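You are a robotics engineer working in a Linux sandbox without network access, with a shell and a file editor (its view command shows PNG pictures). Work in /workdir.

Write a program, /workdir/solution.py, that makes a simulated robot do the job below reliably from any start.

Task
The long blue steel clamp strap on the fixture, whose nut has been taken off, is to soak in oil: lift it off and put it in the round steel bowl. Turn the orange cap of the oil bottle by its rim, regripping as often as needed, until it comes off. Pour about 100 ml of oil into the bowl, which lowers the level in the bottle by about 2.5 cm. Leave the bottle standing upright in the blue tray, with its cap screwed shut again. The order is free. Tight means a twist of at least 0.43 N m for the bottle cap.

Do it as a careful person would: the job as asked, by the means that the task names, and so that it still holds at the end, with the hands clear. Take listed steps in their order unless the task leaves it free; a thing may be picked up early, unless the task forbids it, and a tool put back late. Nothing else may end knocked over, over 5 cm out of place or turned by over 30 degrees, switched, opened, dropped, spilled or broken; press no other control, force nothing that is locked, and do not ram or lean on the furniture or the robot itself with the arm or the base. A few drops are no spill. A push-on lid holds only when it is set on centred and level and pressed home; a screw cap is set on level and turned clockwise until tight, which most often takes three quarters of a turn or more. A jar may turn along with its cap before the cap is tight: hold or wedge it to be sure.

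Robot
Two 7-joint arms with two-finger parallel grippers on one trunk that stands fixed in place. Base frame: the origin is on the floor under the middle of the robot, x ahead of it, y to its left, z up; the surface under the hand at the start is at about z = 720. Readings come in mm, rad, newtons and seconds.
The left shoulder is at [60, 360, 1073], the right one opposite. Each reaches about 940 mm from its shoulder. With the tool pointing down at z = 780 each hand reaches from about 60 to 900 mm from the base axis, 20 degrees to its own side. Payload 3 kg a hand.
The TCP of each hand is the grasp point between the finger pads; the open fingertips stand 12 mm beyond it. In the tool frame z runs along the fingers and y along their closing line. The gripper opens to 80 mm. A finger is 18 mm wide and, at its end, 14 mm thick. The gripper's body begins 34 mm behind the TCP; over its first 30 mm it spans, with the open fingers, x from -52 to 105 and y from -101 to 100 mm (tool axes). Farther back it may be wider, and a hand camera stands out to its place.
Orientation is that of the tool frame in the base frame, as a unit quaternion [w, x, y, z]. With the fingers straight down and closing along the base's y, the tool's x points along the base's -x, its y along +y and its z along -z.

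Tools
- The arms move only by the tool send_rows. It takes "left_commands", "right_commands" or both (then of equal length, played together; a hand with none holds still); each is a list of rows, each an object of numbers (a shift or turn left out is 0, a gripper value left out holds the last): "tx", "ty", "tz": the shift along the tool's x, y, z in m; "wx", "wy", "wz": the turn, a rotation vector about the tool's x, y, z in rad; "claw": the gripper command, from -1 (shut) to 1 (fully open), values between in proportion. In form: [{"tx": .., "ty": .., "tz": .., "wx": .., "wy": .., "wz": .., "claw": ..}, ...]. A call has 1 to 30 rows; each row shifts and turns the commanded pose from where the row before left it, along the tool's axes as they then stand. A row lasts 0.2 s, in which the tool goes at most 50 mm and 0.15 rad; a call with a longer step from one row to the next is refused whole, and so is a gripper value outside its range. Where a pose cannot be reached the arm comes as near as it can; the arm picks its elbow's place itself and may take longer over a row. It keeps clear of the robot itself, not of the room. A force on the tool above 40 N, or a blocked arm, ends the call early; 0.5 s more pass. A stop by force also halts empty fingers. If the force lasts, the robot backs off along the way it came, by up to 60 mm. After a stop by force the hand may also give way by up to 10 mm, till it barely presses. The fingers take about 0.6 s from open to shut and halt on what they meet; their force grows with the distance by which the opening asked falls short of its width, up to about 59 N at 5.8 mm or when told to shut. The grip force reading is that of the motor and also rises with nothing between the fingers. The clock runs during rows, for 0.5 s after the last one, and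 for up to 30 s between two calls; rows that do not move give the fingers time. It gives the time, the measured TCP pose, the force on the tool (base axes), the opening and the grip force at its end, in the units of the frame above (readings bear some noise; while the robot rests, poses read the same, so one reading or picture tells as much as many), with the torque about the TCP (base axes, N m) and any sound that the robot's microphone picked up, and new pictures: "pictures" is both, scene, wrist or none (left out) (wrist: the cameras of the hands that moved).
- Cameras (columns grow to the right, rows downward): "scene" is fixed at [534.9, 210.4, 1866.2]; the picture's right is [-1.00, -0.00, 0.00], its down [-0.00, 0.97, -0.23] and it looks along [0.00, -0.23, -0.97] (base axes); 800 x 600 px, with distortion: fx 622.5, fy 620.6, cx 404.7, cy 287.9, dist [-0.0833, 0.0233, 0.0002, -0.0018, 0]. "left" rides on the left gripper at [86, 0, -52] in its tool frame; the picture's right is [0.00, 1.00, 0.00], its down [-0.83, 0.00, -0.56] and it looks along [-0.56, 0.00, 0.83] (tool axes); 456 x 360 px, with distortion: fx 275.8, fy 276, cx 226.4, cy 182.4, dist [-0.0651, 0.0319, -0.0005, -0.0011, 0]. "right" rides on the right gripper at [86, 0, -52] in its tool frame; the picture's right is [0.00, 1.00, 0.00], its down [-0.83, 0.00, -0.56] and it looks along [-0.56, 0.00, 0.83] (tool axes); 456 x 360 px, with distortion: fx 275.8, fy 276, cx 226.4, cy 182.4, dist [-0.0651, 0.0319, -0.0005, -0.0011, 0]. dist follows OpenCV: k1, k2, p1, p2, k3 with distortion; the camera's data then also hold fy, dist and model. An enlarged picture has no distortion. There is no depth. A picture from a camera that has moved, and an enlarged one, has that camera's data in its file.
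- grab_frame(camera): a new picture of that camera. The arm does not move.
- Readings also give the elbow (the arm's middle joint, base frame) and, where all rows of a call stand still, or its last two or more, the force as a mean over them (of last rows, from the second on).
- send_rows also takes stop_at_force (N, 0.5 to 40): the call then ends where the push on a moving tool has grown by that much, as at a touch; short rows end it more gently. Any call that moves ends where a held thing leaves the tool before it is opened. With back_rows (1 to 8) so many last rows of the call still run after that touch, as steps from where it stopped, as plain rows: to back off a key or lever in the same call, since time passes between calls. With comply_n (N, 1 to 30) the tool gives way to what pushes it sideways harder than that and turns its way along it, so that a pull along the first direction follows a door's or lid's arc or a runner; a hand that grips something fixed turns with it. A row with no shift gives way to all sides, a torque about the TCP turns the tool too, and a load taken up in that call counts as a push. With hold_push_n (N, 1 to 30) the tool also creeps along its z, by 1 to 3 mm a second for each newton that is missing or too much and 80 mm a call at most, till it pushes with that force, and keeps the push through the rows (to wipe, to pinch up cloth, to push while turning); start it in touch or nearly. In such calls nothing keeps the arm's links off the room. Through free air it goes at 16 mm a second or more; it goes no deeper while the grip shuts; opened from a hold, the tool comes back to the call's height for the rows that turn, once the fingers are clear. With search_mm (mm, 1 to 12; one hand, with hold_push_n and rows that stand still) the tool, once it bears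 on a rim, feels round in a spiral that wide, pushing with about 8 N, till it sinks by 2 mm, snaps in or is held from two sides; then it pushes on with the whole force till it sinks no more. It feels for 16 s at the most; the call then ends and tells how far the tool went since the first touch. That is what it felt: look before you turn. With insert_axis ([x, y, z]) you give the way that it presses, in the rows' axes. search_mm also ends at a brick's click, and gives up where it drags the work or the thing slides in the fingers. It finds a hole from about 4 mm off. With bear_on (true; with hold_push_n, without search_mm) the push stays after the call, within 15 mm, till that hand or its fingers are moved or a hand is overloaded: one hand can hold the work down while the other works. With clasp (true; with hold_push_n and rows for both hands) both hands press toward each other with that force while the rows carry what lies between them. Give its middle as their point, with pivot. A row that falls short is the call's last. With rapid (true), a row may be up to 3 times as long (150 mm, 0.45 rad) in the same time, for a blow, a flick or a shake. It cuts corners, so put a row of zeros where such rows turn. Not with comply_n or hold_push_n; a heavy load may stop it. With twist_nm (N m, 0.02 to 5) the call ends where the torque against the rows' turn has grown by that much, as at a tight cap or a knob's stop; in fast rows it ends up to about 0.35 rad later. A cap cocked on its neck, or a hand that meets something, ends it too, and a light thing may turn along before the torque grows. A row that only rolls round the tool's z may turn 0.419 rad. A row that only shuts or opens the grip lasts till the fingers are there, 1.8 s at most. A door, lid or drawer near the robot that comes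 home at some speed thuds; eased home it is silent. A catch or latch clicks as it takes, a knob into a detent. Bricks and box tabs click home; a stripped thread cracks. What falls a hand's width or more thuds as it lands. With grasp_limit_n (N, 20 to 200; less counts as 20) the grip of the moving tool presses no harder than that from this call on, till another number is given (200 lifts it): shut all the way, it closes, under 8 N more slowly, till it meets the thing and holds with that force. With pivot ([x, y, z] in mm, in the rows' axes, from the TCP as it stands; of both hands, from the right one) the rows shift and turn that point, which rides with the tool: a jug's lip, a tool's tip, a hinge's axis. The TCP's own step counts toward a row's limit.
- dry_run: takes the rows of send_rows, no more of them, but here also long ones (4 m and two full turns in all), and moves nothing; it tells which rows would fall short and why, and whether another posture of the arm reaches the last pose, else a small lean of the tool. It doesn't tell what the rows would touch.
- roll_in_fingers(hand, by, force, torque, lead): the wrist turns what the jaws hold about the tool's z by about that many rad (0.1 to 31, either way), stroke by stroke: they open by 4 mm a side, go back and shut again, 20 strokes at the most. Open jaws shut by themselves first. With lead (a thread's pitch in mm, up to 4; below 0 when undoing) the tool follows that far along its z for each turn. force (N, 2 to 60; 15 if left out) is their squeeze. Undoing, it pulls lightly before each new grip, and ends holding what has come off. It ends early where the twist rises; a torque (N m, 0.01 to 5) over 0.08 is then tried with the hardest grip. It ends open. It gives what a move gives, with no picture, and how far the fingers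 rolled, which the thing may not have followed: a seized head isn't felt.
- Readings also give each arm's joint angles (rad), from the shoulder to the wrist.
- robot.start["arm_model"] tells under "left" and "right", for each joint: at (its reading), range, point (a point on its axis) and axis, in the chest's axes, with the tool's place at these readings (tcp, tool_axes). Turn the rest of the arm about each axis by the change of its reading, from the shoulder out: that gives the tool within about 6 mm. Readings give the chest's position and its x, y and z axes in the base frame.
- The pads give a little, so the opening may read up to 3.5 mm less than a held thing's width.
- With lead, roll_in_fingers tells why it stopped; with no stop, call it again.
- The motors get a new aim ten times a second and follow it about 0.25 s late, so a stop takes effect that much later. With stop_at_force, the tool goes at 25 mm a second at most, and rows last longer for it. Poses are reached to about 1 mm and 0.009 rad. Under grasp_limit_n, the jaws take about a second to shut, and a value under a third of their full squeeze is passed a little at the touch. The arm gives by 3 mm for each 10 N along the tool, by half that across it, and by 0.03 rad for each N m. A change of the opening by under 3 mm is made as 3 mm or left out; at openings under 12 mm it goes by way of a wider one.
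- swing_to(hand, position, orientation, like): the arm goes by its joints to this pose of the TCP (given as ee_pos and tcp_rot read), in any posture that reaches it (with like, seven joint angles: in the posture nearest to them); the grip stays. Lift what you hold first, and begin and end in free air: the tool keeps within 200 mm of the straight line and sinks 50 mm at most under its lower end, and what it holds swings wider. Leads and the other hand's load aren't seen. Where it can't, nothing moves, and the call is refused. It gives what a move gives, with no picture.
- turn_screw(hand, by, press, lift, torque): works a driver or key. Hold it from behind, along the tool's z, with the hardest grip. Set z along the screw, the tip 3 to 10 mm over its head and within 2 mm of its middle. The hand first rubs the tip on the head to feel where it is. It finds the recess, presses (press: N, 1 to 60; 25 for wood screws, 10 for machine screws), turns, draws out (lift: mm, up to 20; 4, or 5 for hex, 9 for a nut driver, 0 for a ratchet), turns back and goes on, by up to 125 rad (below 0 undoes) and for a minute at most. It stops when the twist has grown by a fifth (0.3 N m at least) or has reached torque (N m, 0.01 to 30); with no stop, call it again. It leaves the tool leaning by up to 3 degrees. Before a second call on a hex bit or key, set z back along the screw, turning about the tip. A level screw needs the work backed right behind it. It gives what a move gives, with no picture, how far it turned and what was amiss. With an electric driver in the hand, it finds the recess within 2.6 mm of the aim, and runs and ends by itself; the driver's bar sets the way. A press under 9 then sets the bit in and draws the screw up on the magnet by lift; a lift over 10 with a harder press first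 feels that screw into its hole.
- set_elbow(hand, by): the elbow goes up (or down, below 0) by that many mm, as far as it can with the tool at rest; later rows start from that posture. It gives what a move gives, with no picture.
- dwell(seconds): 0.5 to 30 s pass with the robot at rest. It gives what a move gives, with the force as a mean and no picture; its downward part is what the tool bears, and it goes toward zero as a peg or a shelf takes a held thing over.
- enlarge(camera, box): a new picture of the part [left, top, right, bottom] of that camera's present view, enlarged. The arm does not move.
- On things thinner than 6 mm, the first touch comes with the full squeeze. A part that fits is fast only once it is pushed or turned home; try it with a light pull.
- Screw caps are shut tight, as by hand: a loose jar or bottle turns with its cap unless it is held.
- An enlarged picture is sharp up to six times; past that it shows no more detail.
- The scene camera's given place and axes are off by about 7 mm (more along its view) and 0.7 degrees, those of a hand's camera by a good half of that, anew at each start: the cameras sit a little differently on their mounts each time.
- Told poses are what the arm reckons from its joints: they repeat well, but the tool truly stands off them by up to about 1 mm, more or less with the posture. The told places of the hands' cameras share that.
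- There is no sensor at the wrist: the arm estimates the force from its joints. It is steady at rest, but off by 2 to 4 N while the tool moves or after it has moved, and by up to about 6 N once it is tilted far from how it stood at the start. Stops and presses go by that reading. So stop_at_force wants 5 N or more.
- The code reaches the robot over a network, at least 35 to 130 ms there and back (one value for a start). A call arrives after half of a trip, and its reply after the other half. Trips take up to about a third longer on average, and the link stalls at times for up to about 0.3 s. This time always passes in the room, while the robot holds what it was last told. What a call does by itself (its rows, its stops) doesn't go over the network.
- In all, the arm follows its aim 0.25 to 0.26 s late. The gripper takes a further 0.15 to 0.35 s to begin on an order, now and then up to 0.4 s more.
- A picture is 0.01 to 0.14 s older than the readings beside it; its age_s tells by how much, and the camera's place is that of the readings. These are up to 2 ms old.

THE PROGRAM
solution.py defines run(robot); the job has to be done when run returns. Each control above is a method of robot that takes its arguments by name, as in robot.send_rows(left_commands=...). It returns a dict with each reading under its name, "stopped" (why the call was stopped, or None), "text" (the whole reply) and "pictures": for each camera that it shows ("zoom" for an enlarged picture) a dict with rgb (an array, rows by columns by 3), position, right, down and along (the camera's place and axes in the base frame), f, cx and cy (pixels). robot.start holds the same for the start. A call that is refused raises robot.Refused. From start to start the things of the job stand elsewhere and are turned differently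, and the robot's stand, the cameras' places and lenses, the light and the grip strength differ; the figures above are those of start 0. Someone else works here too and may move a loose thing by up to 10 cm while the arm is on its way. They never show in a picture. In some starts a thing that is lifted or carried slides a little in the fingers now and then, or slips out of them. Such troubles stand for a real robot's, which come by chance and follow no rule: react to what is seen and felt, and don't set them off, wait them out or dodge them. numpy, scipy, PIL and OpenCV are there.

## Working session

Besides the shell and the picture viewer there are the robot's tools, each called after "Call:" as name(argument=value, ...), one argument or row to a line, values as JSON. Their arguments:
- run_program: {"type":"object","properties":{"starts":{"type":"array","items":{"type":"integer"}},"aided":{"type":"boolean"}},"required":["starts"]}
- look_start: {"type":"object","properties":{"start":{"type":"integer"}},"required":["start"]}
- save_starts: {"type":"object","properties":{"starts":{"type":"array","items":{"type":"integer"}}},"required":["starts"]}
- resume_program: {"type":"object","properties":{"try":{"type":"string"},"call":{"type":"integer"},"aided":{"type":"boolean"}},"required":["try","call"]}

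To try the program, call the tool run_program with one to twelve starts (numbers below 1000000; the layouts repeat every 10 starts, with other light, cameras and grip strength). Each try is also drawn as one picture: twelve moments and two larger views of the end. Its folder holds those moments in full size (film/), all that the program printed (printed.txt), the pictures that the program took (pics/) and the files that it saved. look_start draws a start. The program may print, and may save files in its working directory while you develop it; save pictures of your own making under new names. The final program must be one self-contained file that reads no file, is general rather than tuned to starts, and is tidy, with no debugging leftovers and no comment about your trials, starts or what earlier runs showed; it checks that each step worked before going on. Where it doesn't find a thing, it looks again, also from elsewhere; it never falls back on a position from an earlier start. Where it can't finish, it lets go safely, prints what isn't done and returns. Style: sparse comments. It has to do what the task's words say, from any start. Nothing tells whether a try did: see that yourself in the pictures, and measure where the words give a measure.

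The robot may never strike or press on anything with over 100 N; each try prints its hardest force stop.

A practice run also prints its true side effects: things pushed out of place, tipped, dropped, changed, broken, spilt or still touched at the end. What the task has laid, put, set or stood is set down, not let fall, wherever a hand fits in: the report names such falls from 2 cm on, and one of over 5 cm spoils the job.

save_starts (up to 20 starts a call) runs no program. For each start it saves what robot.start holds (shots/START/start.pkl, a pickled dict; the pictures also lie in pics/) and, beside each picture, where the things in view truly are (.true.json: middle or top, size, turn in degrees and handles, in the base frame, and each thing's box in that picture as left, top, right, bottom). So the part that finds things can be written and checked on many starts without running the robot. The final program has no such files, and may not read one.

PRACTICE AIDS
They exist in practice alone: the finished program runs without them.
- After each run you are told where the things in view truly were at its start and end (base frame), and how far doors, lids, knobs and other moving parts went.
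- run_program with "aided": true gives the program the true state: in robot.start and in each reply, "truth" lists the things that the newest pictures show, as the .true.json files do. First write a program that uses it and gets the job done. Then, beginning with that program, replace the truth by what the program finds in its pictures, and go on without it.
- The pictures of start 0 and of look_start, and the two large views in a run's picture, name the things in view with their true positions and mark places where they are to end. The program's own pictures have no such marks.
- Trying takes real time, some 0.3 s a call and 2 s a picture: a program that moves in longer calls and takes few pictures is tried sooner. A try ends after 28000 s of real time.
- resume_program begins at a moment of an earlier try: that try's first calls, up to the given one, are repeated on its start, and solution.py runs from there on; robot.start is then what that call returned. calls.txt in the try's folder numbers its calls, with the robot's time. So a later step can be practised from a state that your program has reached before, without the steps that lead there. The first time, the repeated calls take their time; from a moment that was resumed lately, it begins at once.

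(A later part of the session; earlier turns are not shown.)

```bash
cd /workdir && ls && wc -l src/*.py && cat build.py
```

```text
build.py
c1.py
dev.py
e1.py
e2.py
e3.py
e4.py
e5.py
kin.py
lib0.py
pics
runs
shots
solution.py
src
src_018
start0
v
  232 src/p1_geom.py
  344 src/p2_see.py
  123 src/p3_arm.py
  133 src/p4_plan.py
  672 src/p5_job.py
 1504 total
import sys,glob,base64
s=''.join(open(f).read().rstrip('\n')+'\n\n\n' for f in sorted(glob.glob('/workdir/src/p*.py'))).rstrip('\n')+'\n'
for extra in sys.argv[1:]:
    if extra.endswith('.pkl'): s+=f'\n\nSTATE = {base64.b64encode(open(extra,"rb").read())!r}\n'
    else: s+='\n\n'+open(f'/workdir/{extra}.py').read()
open('/workdir/solution.py','w').write(s); print(len(s.splitlines()),'lines')
```

```bash
cd /workdir && cat src/p1_geom.py src/p2_see.py
```

```text
"""Soak the clamp strap: strap into the bowl, 100 ml of oil over it, bottle capped and in the tray.

Lengths are in mm, angles in rad, poses are (position, rotation matrix) in the base frame.
"""
import itertools

import cv2
import numpy as np
from scipy import ndimage, optimize, signal
from scipy.spatial.transform import Rotation

TABLE, BENCH_DEPTH, REACH = 720.0, 700.0, 1050.0
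STRAP = np.array([157.0, 38.0, 20.0])
STRAP_SEAT = TABLE + 220.0
STUD_OFFSET, STUD_RISE = 32.0, 41.0
BOWL_OUT, BOWL_IN, BOWL_RIM, BOWL_FLOOR = 106.0, 95.0, TABLE + 81.0, TABLE + 4.0
TRAY = np.array([160.0, 110.0, 30.0])
TRAY_FLOOR = TABLE + 4.0
BOTTLE_R, OIL_R, NECK_R, MOUTH_H, RING_H = 37.0, 35.7, 13.7, 188.0, 170.5
CAP_R, CAP_H, CAP_TOP_H = 18.0, 16.0, 191.0

UP = np.array([0.0, 0.0, 1.0])
rad = np.radians


class Trouble(Exception):
    """A step that cannot be finished."""


class Again(Trouble):
    """Things are not as expected, so the step starts anew."""


class NoWay(Again):
    """An arm cannot get to any of the poses offered."""


# ---------------------------------------------------------------- geometry

def vec(*parts):
    return np.array(parts, float)


def unit(v):
    return np.asarray(v, float) / np.linalg.norm(v)


def at_height(p, z):
    return vec(p[0], p[1], z)


def heading(angle):
    return vec(np.cos(angle), np.sin(angle), 0)


def bearing(v):
    return np.arctan2(v[1], v[0])


def apart(a, b):
    return float(np.hypot(a[0] - b[0], a[1] - b[1]))


def wrap(angle, period=2 * np.pi):
    return (angle + period / 2) % period - period / 2


def turn(rotvec):
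    return cv2.Rodrigues(np.asarray(rotvec, float))[0]


def rotvec_of(R):
    return Rotation.from_matrix(R).as_rotvec()


def tool_down(yaw=0.0):
    """Fingers down, the hand's camera looking along the heading yaw."""
    return turn([0, 0, yaw]) @ np.diag([-1.0, 1.0, -1.0])


def tool_level(yaw):
    """Fingers level along the heading yaw, the hand's camera on top."""
    return np.column_stack([UP, np.cross(heading(yaw), UP), heading(yaw)])


def claw_for(opening):
    return float(np.clip(opening / 40.0 - 1.0, -1.0, 1.0))


def circle(radius, z, n=48):
    a = np.linspace(0, 2 * np.pi, n, endpoint=False)
    return np.column_stack([radius * np.cos(a), radius * np.sin(a), np.full(n, z)])


def corners(size):
    return np.array([[x, y, z] for x in (-.5, .5) for y in (-.5, .5) for z in (-.5, .5)]) * size


def between(start, end, step, angle):
    """Poses from start (left out) to end, eased in and out, no step over the given ones."""
    (p0, R0), (p1, R1) = start, end
    w = rotvec_of(R0.T @ R1)
    need = max(np.linalg.norm(p1 - p0) / step, np.linalg.norm(w) / angle, 1e-6)
    if need <= 1:
        return [end]
    shares = np.r_[0.4, np.ones(int(np.ceil(need - 0.8))), 0.4]
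    return [(p0 + s * (p1 - p0), R0 @ turn(s * w)) for s in np.cumsum(shares) / shares.sum()]


def trace(start, waypoints, step=45.0, angle=0.14):
    poses = []
    for pose in waypoints:
        poses += between(start, pose, step, angle)
        start = pose
    return poses


def pillar(centre, radius, top):
    """Distance function of an upright cylinder standing on the table."""
    def distance(P):
        d = np.column_stack([np.hypot(*(P[:, :2] - centre[:2]).T) - radius, P[:, 2] - top])
        return np.linalg.norm(np.maximum(d, 0), axis=1) + np.minimum(d.max(1), 0)
    return distance


def block(centre, yaw, length, width, top):
    """Distance function of a box standing on the table."""
    def distance(P):
        local = (P - at_height(centre, top)) @ turn([0, 0, yaw])
        d = np.column_stack([abs(local[:, 0]) - length / 2, abs(local[:, 1]) - width / 2, local[:, 2]])
        return np.linalg.norm(np.maximum(d, 0), axis=1) + np.minimum(d.max(1), 0)
    return distance


def oil_kept(tilt):
    """Millilitres that the open bottle keeps at this tilt."""
    heights = np.arange(3.5, MOUTH_H)
    radii = np.interp(heights, [125, 166], [OIL_R, NECK_R])
    wet = np.clip(((MOUTH_H - heights) / np.tan(tilt) - NECK_R) / radii, -1, 1)
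    return float((radii ** 2 * (np.arccos(-wet) + wet * np.sqrt(1 - wet ** 2))).sum() / 1000)


def tilt_keeping(volume):
    tilts = rad(np.arange(103.0, 54.0, -1.0))
    return float(np.interp(volume, [oil_kept(t) for t in tilts], tilts))


# ---------------------------------------------------------------- arm model

HAND_BALLS = np.array(
    [[0, s * 48, 2, 12] for s in (-1, 1)] + [[0, s * 58, -22, 13] for s in (-1, 1)]
    + [[0, y, -56, 23] for y in (-80, -48, -16, 16, 48, 80)] + [[0, y, -90, 30] for y in (-74, -37, 0, 37, 74)]
    + [[-39, 0, -57, 17], [-39, 0, -72, 17], [90, 0, -68, 20], [55, 0, -88, 14], [0, -68, -130, 30],
       [0, 72, -122, 22], [0, 0, -140, 48], [0, 0, -190, 48], [0, 0, -235, 48]], float)


class Model:
    """Kinematics of one arm and a cover of balls for it."""

    def __init__(self, start, side):
        model = start["arm_model"][side]
        chest, origin = np.array(start["chest axes"]).T, np.array(start["chest position"])
        self.zero = np.array(model["at"])
        self.low, self.high = np.array(model["range"]).T
        self.points = np.array(model["point"]) @ chest.T + origin
        self.axes = np.array([unit(chest @ a) for a in model["axis"]])
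        self.tcp = chest @ model["tcp"] + origin
        self.tool = chest @ np.array(model["tool_axes"]).T
        self.shoulder = self.points[0]

    def forward(self, q):
        R, t = np.eye(3), np.zeros(3)
        points, axes = np.empty((7, 3)), np.empty((7, 3))
        for i in range(7):
            points[i], axes[i] = R @ self.points[i] + t, R @ self.axes[i]
            R = R @ turn(self.axes[i] * (q[i] - self.zero[i]))
            t = points[i] - R @ self.points[i]
        return R @ self.tcp + t, R @ self.tool, points, axes

    def solve(self, pose, q, rounds=40):
        """Joint angles near q that reach the pose, or None."""
        for _ in range(rounds):
            p, R, points, axes = self.forward(q)
            error = np.r_[(pose[0] - p) / 300, rotvec_of(pose[1] @ R.T)]
            if np.linalg.norm(error) < 2e-3:
                return q
            J = np.r_[np.cross(axes, p - points).T / 300, axes.T]
            for _ in range(2):
                step = J.T @ np.linalg.solve(J @ J.T + 1e-3 * np.eye(6), error)
                J[:, ((q <= self.low + 0.03) & (step < 0)) | ((q >= self.high - 0.03) & (step > 0))] = 0
            q = np.clip(q + step * min(1, 0.4 / abs(step).max()), self.low + 0.03, self.high - 0.03)
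        return None

    def follow(self, q, waypoints):
        """The postures along straight moves through the waypoints, or None."""
        postures = []
        for pose in trace(self.forward(q)[:2], waypoints, 60.0, 0.25):
            new = self.solve(pose, q, 15)
            if new is None or abs(new - q).max() > 0.9:
                return None
            q = new
            postures.append(q)
        return postures

    def slack(self, q):
        """Smallest way left to a joint limit, a stretched elbow or a straight wrist."""
        return min((q - self.low).min(), (self.high - q).min(), q[3] - 0.45, abs(q[5]))

    def roll_room(self, q):
        return min(q[6] - self.low[6], self.high[6] - q[6])

    def balls(self, q, load=None):
        p, R, points, axes = self.forward(q)
        hand = HAND_BALLS if load is None else np.vstack([HAND_BALLS, load])
        shoulder, elbow, wrist = points[1], points[3], points[5]
        arm = [[*(wrist + s * axes[5]), 56] for s in (-45, 0, 45)]
        arm += [[*(wrist + p - 207 * R[:, 2]) / 2, 55], [*elbow, 80], [*(shoulder + elbow) / 2, 70], [*shoulder, 85]]
        arm += [[*(wrist + s * (elbow - wrist)), r] for s, r in ((0.25, 75), (0.5, 68), (0.75, 65))]
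        return np.vstack([np.column_stack([hand[:, :3] @ R.T + p, hand[:, 3]]), arm])


def crowd(balls):
    """Distance function of a set of balls."""
    def distance(P):
        return (np.linalg.norm(P[:, None] - balls[None, :, :3], axis=2) - balls[:, 3]).min(1)
    return distance


def room_left(balls, obstacles):
    return min(float((distance(balls[:, :3]) - balls[:, 3]).min()) for distance in obstacles)


# ---------------------------------------------------------------- seeing

CAP_ALONE = np.vstack([circle(CAP_R - 0.8, 0), circle(CAP_R, -1), circle(CAP_R, -CAP_H)])
CAP_AND_RING = np.vstack([CAP_ALONE, circle(CAP_R, RING_H - CAP_TOP_H - 0.5)])
RING = np.vstack([circle(CAP_R - 1.2 + 1.2 * np.cos(a), 1.2 * np.sin(a)) for a in rad([-80, -40, 0, 40, 80])])


class View:
    """A picture with its camera, white-balanced on the grey surroundings."""

    def __init__(self, picture, arm=None):
        self.arm = arm
        self.told_place = np.array(picture["position"], float)
        self.told_axes = np.column_stack([picture["right"], picture["down"], picture["along"]])
        self.f = picture["f"]
        self.K = np.array([[self.f, 0, picture["cx"]], [0, picture.get("fy", self.f), picture["cy"]], [0, 0, 1]])
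        self.dist = np.array(picture.get("dist", np.zeros(5)), float)
        rgb = cv2.GaussianBlur(np.asarray(picture["rgb"], np.float32), (0, 0), 0.7)
        grey = rgb.mean(2)
        usable = (grey > 40) & (rgb.max(2) < 240)
        self.rgb = rgb / np.median(rgb[usable] / grey[usable, None], 0) if usable.any() else rgb
        self.glare, self.burnt = rgb[..., :2].max(2) > 215, rgb[..., 0] > 240
        self.size = grey.shape

    @property
    def camera(self):
        error = np.zeros(6) if self.arm is None else self.arm.mount_error
        return self.told_place + self.told_axes @ error[:3], self.told_axes @ turn(error[3:])

    def scale(self, point):
        """Millimetres per pixel at a point."""
        place, axes = self.camera
        return max((point - place) @ axes[:, 2], 1.0) / self.f

    def project(self, points):
        place, axes = self.camera
        local = (points - place) @ axes
        flat = local[..., :2] / np.maximum(local[..., 2:], 1.0)
        x, y = flat[..., 0], flat[..., 1]
        r = np.minimum(x * x + y * y, 2.0)
        k1, k2, p1, p2, k3 = self.dist
        gain = 1 + r * (k1 + r * (k2 + r * k3))
        bent = np.stack([x * gain + 2 * p1 * x * y + p2 * (r + 2 * x * x),
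                         y * gain + 2 * p2 * x * y + p1 * (r + 2 * y * y)], -1)
        return np.clip(bent * self.K.diagonal()[:2] + self.K[:2, 2], -5e3, 5e3)

    def on_plane(self, pixels, z):
        """Where the rays through the pixels meet the height z."""
        place, axes = self.camera
        flat = cv2.undistortPoints(np.asarray(pixels, float).reshape(-1, 1, 2), self.K, self.dist)[:, 0]
        rays = np.column_stack([flat, np.ones(len(flat))]) @ axes.T
        return place + rays * ((z - place[2]) / np.minimum(rays[:, 2:], -1e-3))

    def shows(self, pixels, margin=1.5):
        far = np.array(self.size[::-1]) - 1 - margin
        return ((pixels > margin) & (pixels < far)).all(-1)

    def share_shown(self, points):
        """How much of the outline of the points lies in the picture."""
        hull = cv2.convexHull(self.project(points).astype(np.float32))
        frame = np.float32([[0, 0], [1, 0], [1, 1], [0, 1]] * np.array(self.size[::-1]))
        return cv2.intersectConvexConvex(hull, frame)[0] / max(cv2.contourArea(hull), 1.0)

    def sample(self, image, points):
        """The image's values at a grid of points, and which of them are in the picture."""
        pixels = self.project(points).astype(np.float32)
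        return cv2.remap(image, pixels[..., 0], pixels[..., 1], cv2.INTER_LINEAR), self.shows(pixels)

    def mask(self, colour):
        r, g, b = np.moveaxis(cv2.GaussianBlur(self.rgb, (0, 0), 1.0) if colour == "violet" else self.rgb, 2, 0)
        if colour == "orange":
            oily = (ndimage.gaussian_filter(r - g - 0.3 * (r - b), 1.0) < 0) & ~self.burnt
            core = (r - b > 0.40 * r + 4) & (g > 0.5 * r) & (g < 0.93 * r) & (g - b > 0.9 * (r - g)) & ~oily
            half_way = (r - b > 0.5 * ndimage.maximum_filter(r - b, 7)) & (g - b > 0.8 * (r - g)) & ~oily
            inner = ndimage.binary_erosion(core, iterations=2, border_value=1)
            return inner | ndimage.binary_dilation(core, iterations=2) & half_way
        if colour == "blue":
            return (b - r > 0.22 * b + 3) & (g - r > 0.2 * (b - r)) & ~self.glare
        return (b - (r + g) / 2 > 0.035 * (r + g + b) + 0.8) & (g - r < 0.42 * (b - r) + 1) & ~self.glare

    def blobs(self, colour, join=3):
        mask = cv2.morphologyEx(self.mask(colour).astype(np.uint8), cv2.MORPH_CLOSE, np.ones((join, join), np.uint8))
        mask = cv2.morphologyEx(mask, cv2.MORPH_OPEN, cv2.getStructuringElement(cv2.MORPH_ELLIPSE, (3, 3)))
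        contours, _ = cv2.findContours(mask, cv2.RETR_EXTERNAL, cv2.CHAIN_APPROX_NONE)
        return [Blob(self, c) for c in contours if cv2.contourArea(c) > 40]


class Blob:
    """A patch of one colour, to be compared with the outline of a convex shape."""

    def __init__(self, view, contour):
        self.view, self.contour = view, contour
        edge = contour[:, 0].astype(float)
        edge = edge[view.shows(edge)]
        self.edge = edge[::max(1, len(edge) // 120)]

    def outer(self):
        """The patch without its dents, where something may hide a part of it."""
        hull = cv2.convexHull(self.contour)
        whole = Blob(self.view, hull)
        whole.edge = self.edge[[cv2.pointPolygonTest(hull, tuple(p), True) < 1.6 for p in self.edge]]
        return whole

    def footprint(self, z):
        """Middle, length, width and heading of the patch, taken to lie at the height z."""
        flat = self.view.on_plane(self.contour[:, 0], z)[:, :2].astype(np.float32)
        (x, y), (a, b), angle = cv2.minAreaRect(flat)
        return vec(x, y, z), max(a, b), min(a, b), rad(angle + (90 if b > a else 0))

    def gaps(self, points):
        """How far each edge pixel lies outside the outline of the points, in pixels."""
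        pixels = self.view.project(points)
        hull = pixels[cv2.convexHull(pixels.astype(np.float32), returnPoints=False)[:, 0]]
        along = np.roll(hull, -1, 0) - hull
        normal = along[:, ::-1] * [1, -1] / (np.linalg.norm(along, axis=1)[:, None] + 1e-9)
        return (self.edge @ normal.T - (hull * normal).sum(1)).max(1) + 0.5

    def match(self, points):
        """The share of the shape's outline that the patch fills, and the share of the patch inside it."""
        shape, patch = np.zeros((2, *self.view.size), np.uint8)
        cv2.fillConvexPoly(shape, cv2.convexHull(self.view.project(points).round().astype(np.int32)), 1)
        cv2.drawContours(patch, [self.contour], -1, 1, -1)
        both = int((shape & patch).sum())
        return both / max(int(shape.sum()), 1), both / int(patch.sum())


def fit(blobs, shape_at, guess, spread):
    """The values near guess (give or take spread) for which shape_at(values) has the blobs' outlines."""
    guess, spread = np.array(guess, float), np.array(spread, float)

    def misfit(x, softness):
        points = shape_at(guess + x[:-1] * spread)
        parts = [x]
        for blob in blobs:
            gaps = (blob.gaps(points) - 0.5 * x[-1]) / softness
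            parts.append(np.sign(gaps) * np.sqrt(np.log1p(gaps ** 2)) * softness * 5 / np.sqrt(len(gaps) + 1))
        return np.concatenate(parts)

    x = np.zeros(len(guess) + 1)
    for softness in (4.0, 1.0):
        x = optimize.least_squares(misfit, x + 1e-3, args=(softness,), diff_step=1e-3, xtol=1e-4, ftol=1e-4,
                                   max_nfev=30).x
    return guess + x[:-1] * spread


def box_at(size):
    return lambda v: corners(size) @ turn([0, 0, v[3]]).T + v[:3]


def see_box(blobs, sizes, floor):
    """Middle and heading of the box of one of these sizes that best matches a patch, or None."""
    best, best_score = None, 0.7
    for blob, size in itertools.product([blob.outer() for blob in blobs], sizes):
        middle, length, width, yaw = blob.footprint(floor + size[2] / 2)
        sized = 0.6 * size[0] < length < 1.5 * size[0] and 0.4 * size[1] < width < size[1] + 70
        if len(blob.edge) < 15 or not sized or np.hypot(*middle[:2]) > REACH:
            continue
        for first_yaw in [yaw] if size[0] > 2 * size[1] else [yaw, yaw + np.pi / 2]:
            found = fit([blob], box_at(size), [*middle, first_yaw], [30, 30, 1, 0.5])
            points = box_at(size)(found)
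            fill, inside = blob.match(points)
            if inside > 0.8 and fill * inside > best_score and blob.view.share_shown(points) > 0.8:
                best, best_score = found, fill * inside
    return best


def see_strap(view, floors=(STRAP_SEAT,)):
    """Middle and heading of the strap on its seat, or on the table, flat or on its edge; or None."""
    blobs = view.blobs("violet", 5)
    for floor in floors:
        found = see_box(blobs, [STRAP] if floor == STRAP_SEAT else [STRAP, STRAP[[0, 2, 1]]], floor)
        if found is not None and (floor == TABLE or found[0] > BENCH_DEPTH):
            return np.r_[found[:3], wrap(found[3] + np.pi / 2, np.pi) - np.pi / 2]
    return None


def see_strap_in(view, bowl):
    """Whether the strap lies across the bowl's floor; the walls are left out, as they mirror it."""
    x, y = np.meshgrid(*[np.arange(-72.0, 73.0)] * 2)
    violet, _ = view.sample(view.mask("violet").astype(np.float32), np.dstack([x, y, 0 * x]) + at_height(bowl, BOWL_FLOOR + STRAP[2]))
    return 0.35 < violet[np.hypot(x, y) < 72].sum() / (144 * STRAP[1]) < 1.4


def see_tray(view, near=None):
    """Middle and heading of the tray, or None; near a given place it may show in several parts."""
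    z = TABLE + TRAY[2] / 2
    blobs = [blob for blob in view.blobs("blue", 5) if 100 < blob.footprint(z)[0][0] < BENCH_DEPTH]
    parts = [blob.contour for blob in blobs if near is not None and apart(blob.footprint(z)[0], near) < 200]
    return see_box(blobs + ([Blob(view, np.vstack(parts))] if len(parts) > 1 else []), [TRAY], TABLE)


def see_cap(view, z=TABLE + CAP_TOP_H, shape=CAP_AND_RING, but_at=None):
    """The middle of the cap's top at about the height z and its patch in the view, or None."""
    best, best_score = None, 0.72
    for blob in view.blobs("orange"):
        pixel, sides, _ = cv2.minAreaRect(blob.contour)
        middle = view.on_plane(pixel, z - 9)[0]
        if len(blob.edge) < 12 or not 28 < max(sides) * view.scale(middle) < 70 or np.hypot(*middle[:2]) > REACH:
            continue
        if but_at is not None and apart(view.project(but_at), pixel) * view.scale(but_at) < 30:
            continue
        top = fit([blob], lambda v: shape + v, at_height(middle, z), [20, 20, 1])
        fill, inside = blob.match(shape + top)
        if fill * inside > best_score and view.shows(view.project(shape + top), 0).all():
            best, best_score = (top, blob), fill * inside
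    return best


def fit_part(blob, shape, guess, spread, axes=np.eye(3)):
    """The place near guess where a shape has the outline of a partly hidden patch, and how well."""
    blob = blob.outer()
    if len(blob.edge) < 12:
        return guess, 0.0
    place = guess + axes @ fit([blob], lambda v: (shape + v) @ axes.T + guess, np.zeros(3), spread)
    points = shape @ axes.T + place
    width = np.ptp(blob.edge, axis=0).max() / np.ptp(blob.view.project(points), axis=0).max()
    return place, np.mean(abs(blob.gaps(points)) < 2.0) * min(width, 1 / width)


def see_part(view, shape, guess, spread, axes=np.eye(3)):
    """The place of an orange part that is known to lie near guess, or None."""
    fits = [fit_part(blob, shape, guess, spread, axes) for blob in view.blobs("orange")
            if apart(blob.contour[:, 0].mean(0), view.project(guess)) * view.scale(guess) < 35]
    place, score = max(fits, key=lambda found: found[1], default=(None, 0))
    return place if score > 0.6 else None


def see_ring(view, near, reach=150):
    """The middle of the ring on the open bottle's neck within reach of a place, or None."""
    fits = []
    for blob in view.blobs("orange"):
        pixel, sides, _ = cv2.minAreaRect(blob.contour)
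        middle = view.on_plane(pixel, near[2])[0]
        if apart(middle, near) < reach and 30 < max(sides) * view.scale(middle) < 48:
            fits.append(fit_part(blob, RING, middle, [20, 20, 1]))
    place, score = max(fits, key=lambda found: found[1], default=(None, 0))
    return place if score > 0.7 else None


def see_held_ring(view, near):
    """The middle of the ring on the bottle between the fingers, at or below a place, or None."""
    place, axes = view.camera
    fits = []
    for blob in view.blobs("orange"):
        x, y, width, height = cv2.boundingRect(blob.contour)
        ray = axes @ np.linalg.solve(view.K, [x + width / 2, y + height - 0.12 * width, 1])
        guess, blob = place + ray * 2 * CAP_R * view.f / width, blob.outer()
        if apart(guess, near) > 30 or len(blob.edge) < 12:
            continue
        for shape in (RING, np.vstack([RING, CAP_ALONE + (CAP_TOP_H - RING_H) * UP])):
            def shape_at(values):
                return shape @ turn(values[3] * axes[:, 0]).T + values[:3]

            values = fit([blob], shape_at, [*guess, 0], [10, 10, 10, 0.05])
            fill = np.ptp(blob.edge[:, 0]) / np.ptp(view.project(shape_at(values))[:, 0])
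            fits.append((values[:3], np.mean(abs(blob.gaps(shape_at(values))) < 2.0) * min(fill, 1 / fill)))
    fits = [found for found in fits if found[1] > 0.7]
    # The cap's lower edge looks like the ring, but has the ring just under it.
    fits = [found for found in fits if not any(3 < (found[0] - other[0])[2] < 14 for other in fits)]
    return max(fits, key=lambda found: found[1], default=(None, 0))[0]


def see_cap_gap(view, ring):
    """How high above the ring's middle the bare neck reaches, seen from the side, at the most."""
    heights, sides = np.arange(3, 10, 0.2), np.linspace(-0.8, 0.8, 21)
    rim = ring + CAP_R * np.array([heading(bearing(view.camera[0] - ring) + side) for side in sides])
    orange, shown = view.sample(view.mask("orange").astype(np.float32), rim + heights[:, None, None] * UP)
    edge = heights[np.cumsum((1 - 2 * orange) * shown, axis=0).argmax(0)]
    return float(ndimage.median_filter(edge, 7).max())


def see_cap_on(view, foot):
    """Whether the cap covers the mouth of the standing bottle, seen from above."""
    orange, _ = view.sample(view.mask("orange").astype(np.float32), foot + circle(8, CAP_TOP_H)[None])
    return orange.mean() > 0.75


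def see_level(view, foot):
    """Height of the oil above the foot of an upright bottle, from the step that it makes on the far wall."""
    pitch, sides = 0.25, np.linspace(-1.1, 1.1, 45)
    heights = np.arange(0.0, 140.0, pitch)
    rim = foot + OIL_R * np.array([heading(bearing(foot - view.camera[0]) + side) for side in sides])
    green = np.log(view.rgb[..., 1] + 5).astype(np.float32)

    def band(wall, low, high):
        mean = ndimage.uniform_filter1d(wall, int((high - low) / pitch), axis=0)
        return ndimage.shift(mean, (-(low + high) / 2 / pitch, 0), order=1, mode="nearest")

    best, best_score = None, 0.06
    for slant in np.arange(-9.0, 9.1, 1.5):
        wall, _ = view.sample(green, rim + (heights[:, None] + slant * np.sin(sides))[..., None] * UP)
        steps = band(wall, 0.5, 3) - np.maximum(band(wall, -3, -0.5), band(wall, -24, -12))
        score = np.clip(steps, -0.1, 0.4).mean(1) * (heights > 25) * (heights < 130)
        if score.max() > best_score:
            edge = np.clip(band(wall, 0, 1.5) - band(wall, -1.5, 0), 0, 0.3)[:, 12:-12].mean(1)
            edge = edge * (abs(heights - heights[score.argmax()]) < 3)
            weights = np.maximum(edge - 0.6 * edge.max(), 0) + 1e-12
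            best, best_score = float(weights @ heights / weights.sum()), score.max()
    return best


def calibrate(blobs, top):
    """Fits the cap's place together with how the hand cameras that saw it sit on their mounts."""
    arms = list(dict.fromkeys(blob.view.arm for blob in blobs))

    def shape_at(values):
        for i, arm in enumerate(arms):
            arm.mount_error = values[3 + 6 * i:9 + 6 * i]
        return CAP_AND_RING + values[:3]

    values = fit(blobs, shape_at, np.r_[top[:2], TABLE + CAP_TOP_H, np.zeros(6 * len(arms))],
                 np.r_[20, 20, 1, np.tile([3, 3, 3, 0.005, 0.005, 0.005], len(arms))])
    shape_at(values)
    return values[:3]


def rim_votes(view, middle, reach, pitch):
    """For a grid of centres, how well the picture's edges follow the two circles of the bowl's rim."""
    rim = int(BOWL_OUT / pitch) + 2
    steps = np.arange(-int(reach / pitch) - rim, int(reach / pitch) + rim + 1) * pitch
    x, y = np.meshgrid(steps, steps)
    grey, seen = view.sample(np.log(view.rgb.mean(2) + 15), np.dstack([x, y, 0 * x]) + at_height(middle, BOWL_RIM))
    seen = ndimage.binary_erosion(seen, iterations=2)
    grey = cv2.GaussianBlur(grey, (0, 0), 0.8)
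    slope = (cv2.Sobel(grey, -1, 1, 0) + 1j * cv2.Sobel(grey, -1, 0, 1)) / (8 * pitch)
    edges = seen * slope ** 2 / (abs(slope) ** 2 + 0.02 ** 2)
    steps = np.arange(-rim, rim + 1) * pitch
    offset = steps[None] + 1j * steps[:, None]
    rings = sum(np.exp(-0.5 * ((abs(offset) - r) / (0.6 * pitch)) ** 2) for r in (BOWL_IN, BOWL_OUT))
    votes = signal.fftconvolve(edges, rings * np.exp(-2j * np.angle(offset)), "valid").real
    shown = signal.fftconvolve(seen.astype(float), rings, "valid")
    score = votes / np.maximum(shown, 0.7 * rings.sum())
    i, j = np.unravel_index(score.argmax(), score.shape)
    return at_height(middle, BOWL_RIM) + vec(x[0, j + rim], y[i + rim, 0], 0), score[i, j]


def rate_bowl(view, near, reach):
    """The likeliest middle of the bowl's rim within reach of a place, and how much of the rim shows there."""
    return rim_votes(view, rim_votes(view, near, reach, 3.0)[0], 6, 1.0)


def see_bowl(view, near, reach):
    middle, score = rate_bowl(view, near, reach)
    return middle if score > 0.42 else None
```

```bash
cd /workdir && cat src/p3_arm.py src/p4_plan.py
```

```text
# ---------------------------------------------------------------- robot

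class Link:
    """The robot and its latest readings."""

    def __init__(self, robot):
        self.robot, self.readings = robot, robot.start

    def call(self, name, **arguments):
        reply = getattr(self.robot, name)(**arguments)
        if "left_ee_pos" in reply:
            self.readings = reply
        return reply

    def picture(self, camera):
        return self.call("grab_frame", camera=camera)["pictures"][camera]


class Arm:
    def __init__(self, link, side):
        self.link, self.side = link, side
        self.model = Model(link.readings, side)
        self.mount_error = np.zeros(6)
        self.load = self.held_width = None
        self.slipped = False
        start = link.readings["pictures"].get(side) or link.picture(side)
        p, R = self.pose
        self.camera_place = R.T @ (start["position"] - p)
        self.camera_axes = R.T @ np.column_stack([start["right"], start["down"], start["along"]])

    def reading(self, name):
        return self.link.readings[f"{self.side}_{name}"]

    @property
    def pose(self):
        w, x, y, z = self.reading("tcp_rot")
        return vec(*self.reading("ee_pos")), Rotation.from_quat([x, y, z, w]).as_matrix()

    @property
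    def joints(self):
        return vec(*self.reading("joint angles"))

    @property
    def opening(self):
        return self.reading("opening")

    def is_at(self, pose):
        p, R = self.pose
        return np.linalg.norm(p - pose[0]) < 8 and np.linalg.norm(rotvec_of(R.T @ pose[1])) < 0.06

    def body(self):
        return crowd(self.model.balls(self.joints, self.load))

    def send(self, rows, **options):
        reply = self.link.call("send_rows", **{f"{self.side}_commands": rows}, **options)
        self.check_hold(reply["stopped"])
        return reply

    def hold(self, load):
        self.load, self.held_width = load, self.opening

    def check_hold(self, stopped=None):
        if self.load is not None and (self.opening < self.held_width - 6 or "left the tool" in (stopped or "")):
            self.load, self.slipped = None, True
            raise Again(f"the {self.side} hand lost what it held")

    def release(self, opening):
        self.load = None
        self.set_opening(opening, grasp_limit_n=200)

    def move(self, *waypoints, step=45.0, angle=0.14, opening=None, **options):
        """Straight moves through the waypoints; returns why they were stopped, or None."""
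        while True:
            p, R = self.pose
            rows, left_over = [], []
            for goal in waypoints:
                if rows and np.allclose(p, goal[0], atol=0.5) and np.allclose(R, goal[1], atol=2e-3):
                    continue
                poses = between((p, R), goal, step, angle)
                if len(rows) + len(poses) > 30:
                    left_over.append(goal)
                for p1, R1 in poses[:30 - len(rows)]:
                    shift = np.r_[R.T @ (p1 - p) / 1000, rotvec_of(R.T @ R1)]
                    rows.append(dict(zip(("tx", "ty", "tz", "wx", "wy", "wz"), shift.tolist())))
                    p, R = p1, R1
            if opening is not None:
                rows[0]["claw"] = claw_for(opening)
            stopped = self.send(rows, **options)["stopped"]
            if stopped or not left_over:
                return stopped
            waypoints = left_over

    def shift(self, offset, **options):
        p, R = self.pose
        return self.move((p + offset, R), **options)

    def touch(self, goal, force):
        """Goes straight toward a place till it meets something; returns how far short of it that was."""
        for limit in (force, force + 4):
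            before = self.pose[0]
            stopped = self.move((goal, self.pose[1]), step=4.0, stop_at_force=limit)
            if not stopped or np.linalg.norm(self.pose[0] - goal) < 12 or np.linalg.norm(self.pose[0] - before) < 2:
                break
        return float(np.linalg.norm(self.pose[0] - goal))

    def set_opening(self, opening, **options):
        self.send([{"claw": claw_for(opening)}], **options)
        return self.opening

    def wait(self, seconds):
        return self.link.call("dwell", seconds=float(seconds))

    def look(self):
        return View(self.link.picture(self.side), self)

    def viewpoint(self, place, target, yaw):
        """The pose that has the camera at place, aimed at target, its picture's down side toward yaw."""
        along = unit(target - place)
        right = unit(np.cross(heading(yaw), along))
        R = np.column_stack([right, np.cross(along, right), along]) @ self.camera_axes.T
        return place - R @ self.camera_place, R


# ---------------------------------------------------------------- planning

BENCH = [block(vec(0, 0, 0), 0, 9000, 9000, TABLE + 20),
         block(vec(1100, 0, 0), 0, 1000, 3000, TABLE + 80),
         block(vec(1060, -1100, 0), 0, 1000, 1000, TABLE + 250)]


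def fixture_at(seat):
    """Distance functions of the plate, the mould and the other clamps around the strap's seat."""
    if seat is None:
        return [block(vec(1280, 0, 0), 0, 1000, 3000, STRAP_SEAT + 140)]
    centre, yaw = seat[:3], seat[3]
    along, across = heading(yaw), heading(yaw + np.pi / 2)
    return [block(centre + 265 * along + 280 * across, yaw, 600, 600, STRAP_SEAT),
            block(centre + 329 * along + 279 * across, yaw, 500, 600, STRAP_SEAT + 135),
            block(centre + 380 * across, yaw, 300, 560, STRAP_SEAT + 80)]


class Cell:
    """Where the things are, and ways for the arms between them."""

    def __init__(self, robot):
        self.link = Link(robot)
        self.left, self.right = Arm(self.link, "left"), Arm(self.link, "right")
        self.bottle = self.bowl = self.tray = self.seat = None
        self.retries = 0

    def obstacles(self, arm, skip=()):
        other = self.right if arm is self.left else self.left
        groups = {"bench": BENCH, "fixture": fixture_at(self.seat), "arm": [other.body()]}
        if self.bottle is not None and self.right.load is None:
            groups["bottle"] = [pillar(self.bottle, BOTTLE_R, self.bottle[2] + 140),
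                                pillar(self.bottle, CAP_R + 5, self.bottle[2] + CAP_TOP_H)]
        if self.bowl is not None:
            groups["bowl"] = [pillar(self.bowl, BOWL_OUT, BOWL_RIM)]
        if self.tray is not None:
            groups["tray"] = [block(self.tray, self.tray[3], *TRAY[:2], TABLE + TRAY[2])]
        return [distance for name, group in groups.items() if name not in skip for distance in group]

    def ways(self, arm, goal):
        """Ways to a pose that pass over whatever may have been put in between."""
        p, R = arm.pose
        if apart(p, goal[0]) < 30 and np.linalg.norm(rotvec_of(R.T @ goal[1])) < 0.1:
            yield [goal]
        balls = HAND_BALLS if arm.load is None else np.vstack([HAND_BALLS, arm.load])
        hang = max((balls[:, 3] - balls[:, :3] @ turned[2]).max() for turned in (R, goal[1]))
        cruise = hang + TABLE + CAP_TOP_H + 25
        if arm is self.right and arm.load is not None:
            cruise = max(hang + BOWL_RIM + 15, p[2], goal[0][2])
        halfway = R @ turn(rotvec_of(R.T @ goal[1]) / 2)
        outward = (p + goal[0]) / 2 - arm.model.shoulder
        wide = arm.model.shoulder + 450 * heading(bearing(outward))
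        routes = [(0, None), (0, halfway), (0, turn(np.pi * UP) @ halfway), (130, None), (130, halfway)]
        if arm.load is None:
            routes.append((130, tool_down(bearing(outward))))
        for rise, via in routes:
            first, last = (at_height(place, max(place[2], cruise + rise)) for place in (p, goal[0]))
            middle = [] if via is None else [(at_height(wide, (first[2] + last[2]) / 2), via)]
            yield [(first, R), *middle, (last, goal[1]), goal]

    @staticmethod
    def strain(arm, postures, obstacles, load):
        """From 0 for easy postures with room to spare, up to infinity for unusable ones."""
        if postures is None:
            return np.inf
        room = min(room_left(arm.model.balls(q, load), obstacles) for q in postures)
        slack = min(arm.model.slack(q) for q in postures)
        return np.inf if room < 0 else max(0, 1 - room / 30) ** 2 + max(0, 1 - slack / 0.35) ** 2

    def choose(self, arm, options, skip=(), rolling=False):
        """Of options {key: (cost, poses)}, the easiest: its key and the way to its first pose, or None.

        What is named in skip may be touched after the first pose. For rolling, the wrist needs room both ways.
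        """
        everything, remaining = self.obstacles(arm), self.obstacles(arm, skip)
        load = None if "load" in skip else arm.load
        best, least = None, np.inf
        for key, (cost, poses) in sorted(options.items(), key=lambda option: option[1][0]):
            for rank, way in enumerate(self.ways(arm, poses[0])):
                total = cost + 0.05 * rank
                if total >= least:
                    break
                postures = arm.model.follow(arm.joints, way)
                total += self.strain(arm, postures, everything, arm.load)
                if total < least and rolling:
                    total += max(0, 2.2 - arm.model.roll_room(postures[-1]))
                if total < least and len(poses) > 1:
                    total += self.strain(arm, arm.model.follow(postures[-1], poses[1:]), remaining, load)
                if total < least:
                    best, least = (key, way), total
        return best

    def go(self, arm, options, aim, skip=(), opening=None, rolling=False):
        """Goes to the first pose of the easiest option and returns its key."""
        for _ in range(3):
            choice = self.choose(arm, options, skip, rolling)
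            if choice is None:
                break
            key, way = choice
            speed = {} if arm.load is None else {"step": 30.0, "angle": 0.1}
            stopped = arm.move(*way, opening=opening, **speed)
            if stopped:
                arm.shift(40 * UP, step=10.0)
                raise Again(f"the {arm.side} arm was stopped on its way {aim}")
            if arm.is_at(way[-1]):
                return key
        raise NoWay(f"the {arm.side} arm has no free way {aim}")

    def park(self, arm):
        side = np.sign(arm.model.shoulder[1])
        options = {}
        for rank, angle in enumerate((0.6, 0.3, 0.9)):
            place = at_height(arm.model.shoulder + 380 * heading(side * angle), TABLE + 430)
            options[angle] = (0.2 * rank, [(place, tool_down())])
        if not any(arm.is_at(poses[0]) for _, poses in options.values()):
            self.go(arm, options, "to its rest")

    def look_at(self, arm, target, height, slants=(0.0, 0.3, 0.6), side=0.0, aim=0.0):
        """A view of a place from a height above it; a step that is tried again looks from elsewhere.

        The first slant is preferred, and side counts from the line to the arm's shoulder. With aim, the camera
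        looks that far beyond the place, so that a held thing does not hide it.
        """
        target, (rise, best_swing) = target[:3], ((1.0, 0.0), (1.1, 0.5), (1.25, -0.5))[self.retries % 3]
        options = {}
        for rank, slant in enumerate(slants):
            for swing in (0.0, 0.5, -0.5, 1.0, -1.0):
                yaw = bearing(arm.model.shoulder - target) + side + swing
                place = target + rise * height * (np.tan(slant) * heading(yaw) + UP)
                pose = arm.viewpoint(place, target - aim * heading(yaw), yaw + np.pi)
                options[slant, swing] = (0.15 * rank + 0.2 * abs(swing - best_swing), [pose])
        self.go(arm, options, "to look")
        return arm.look()
```

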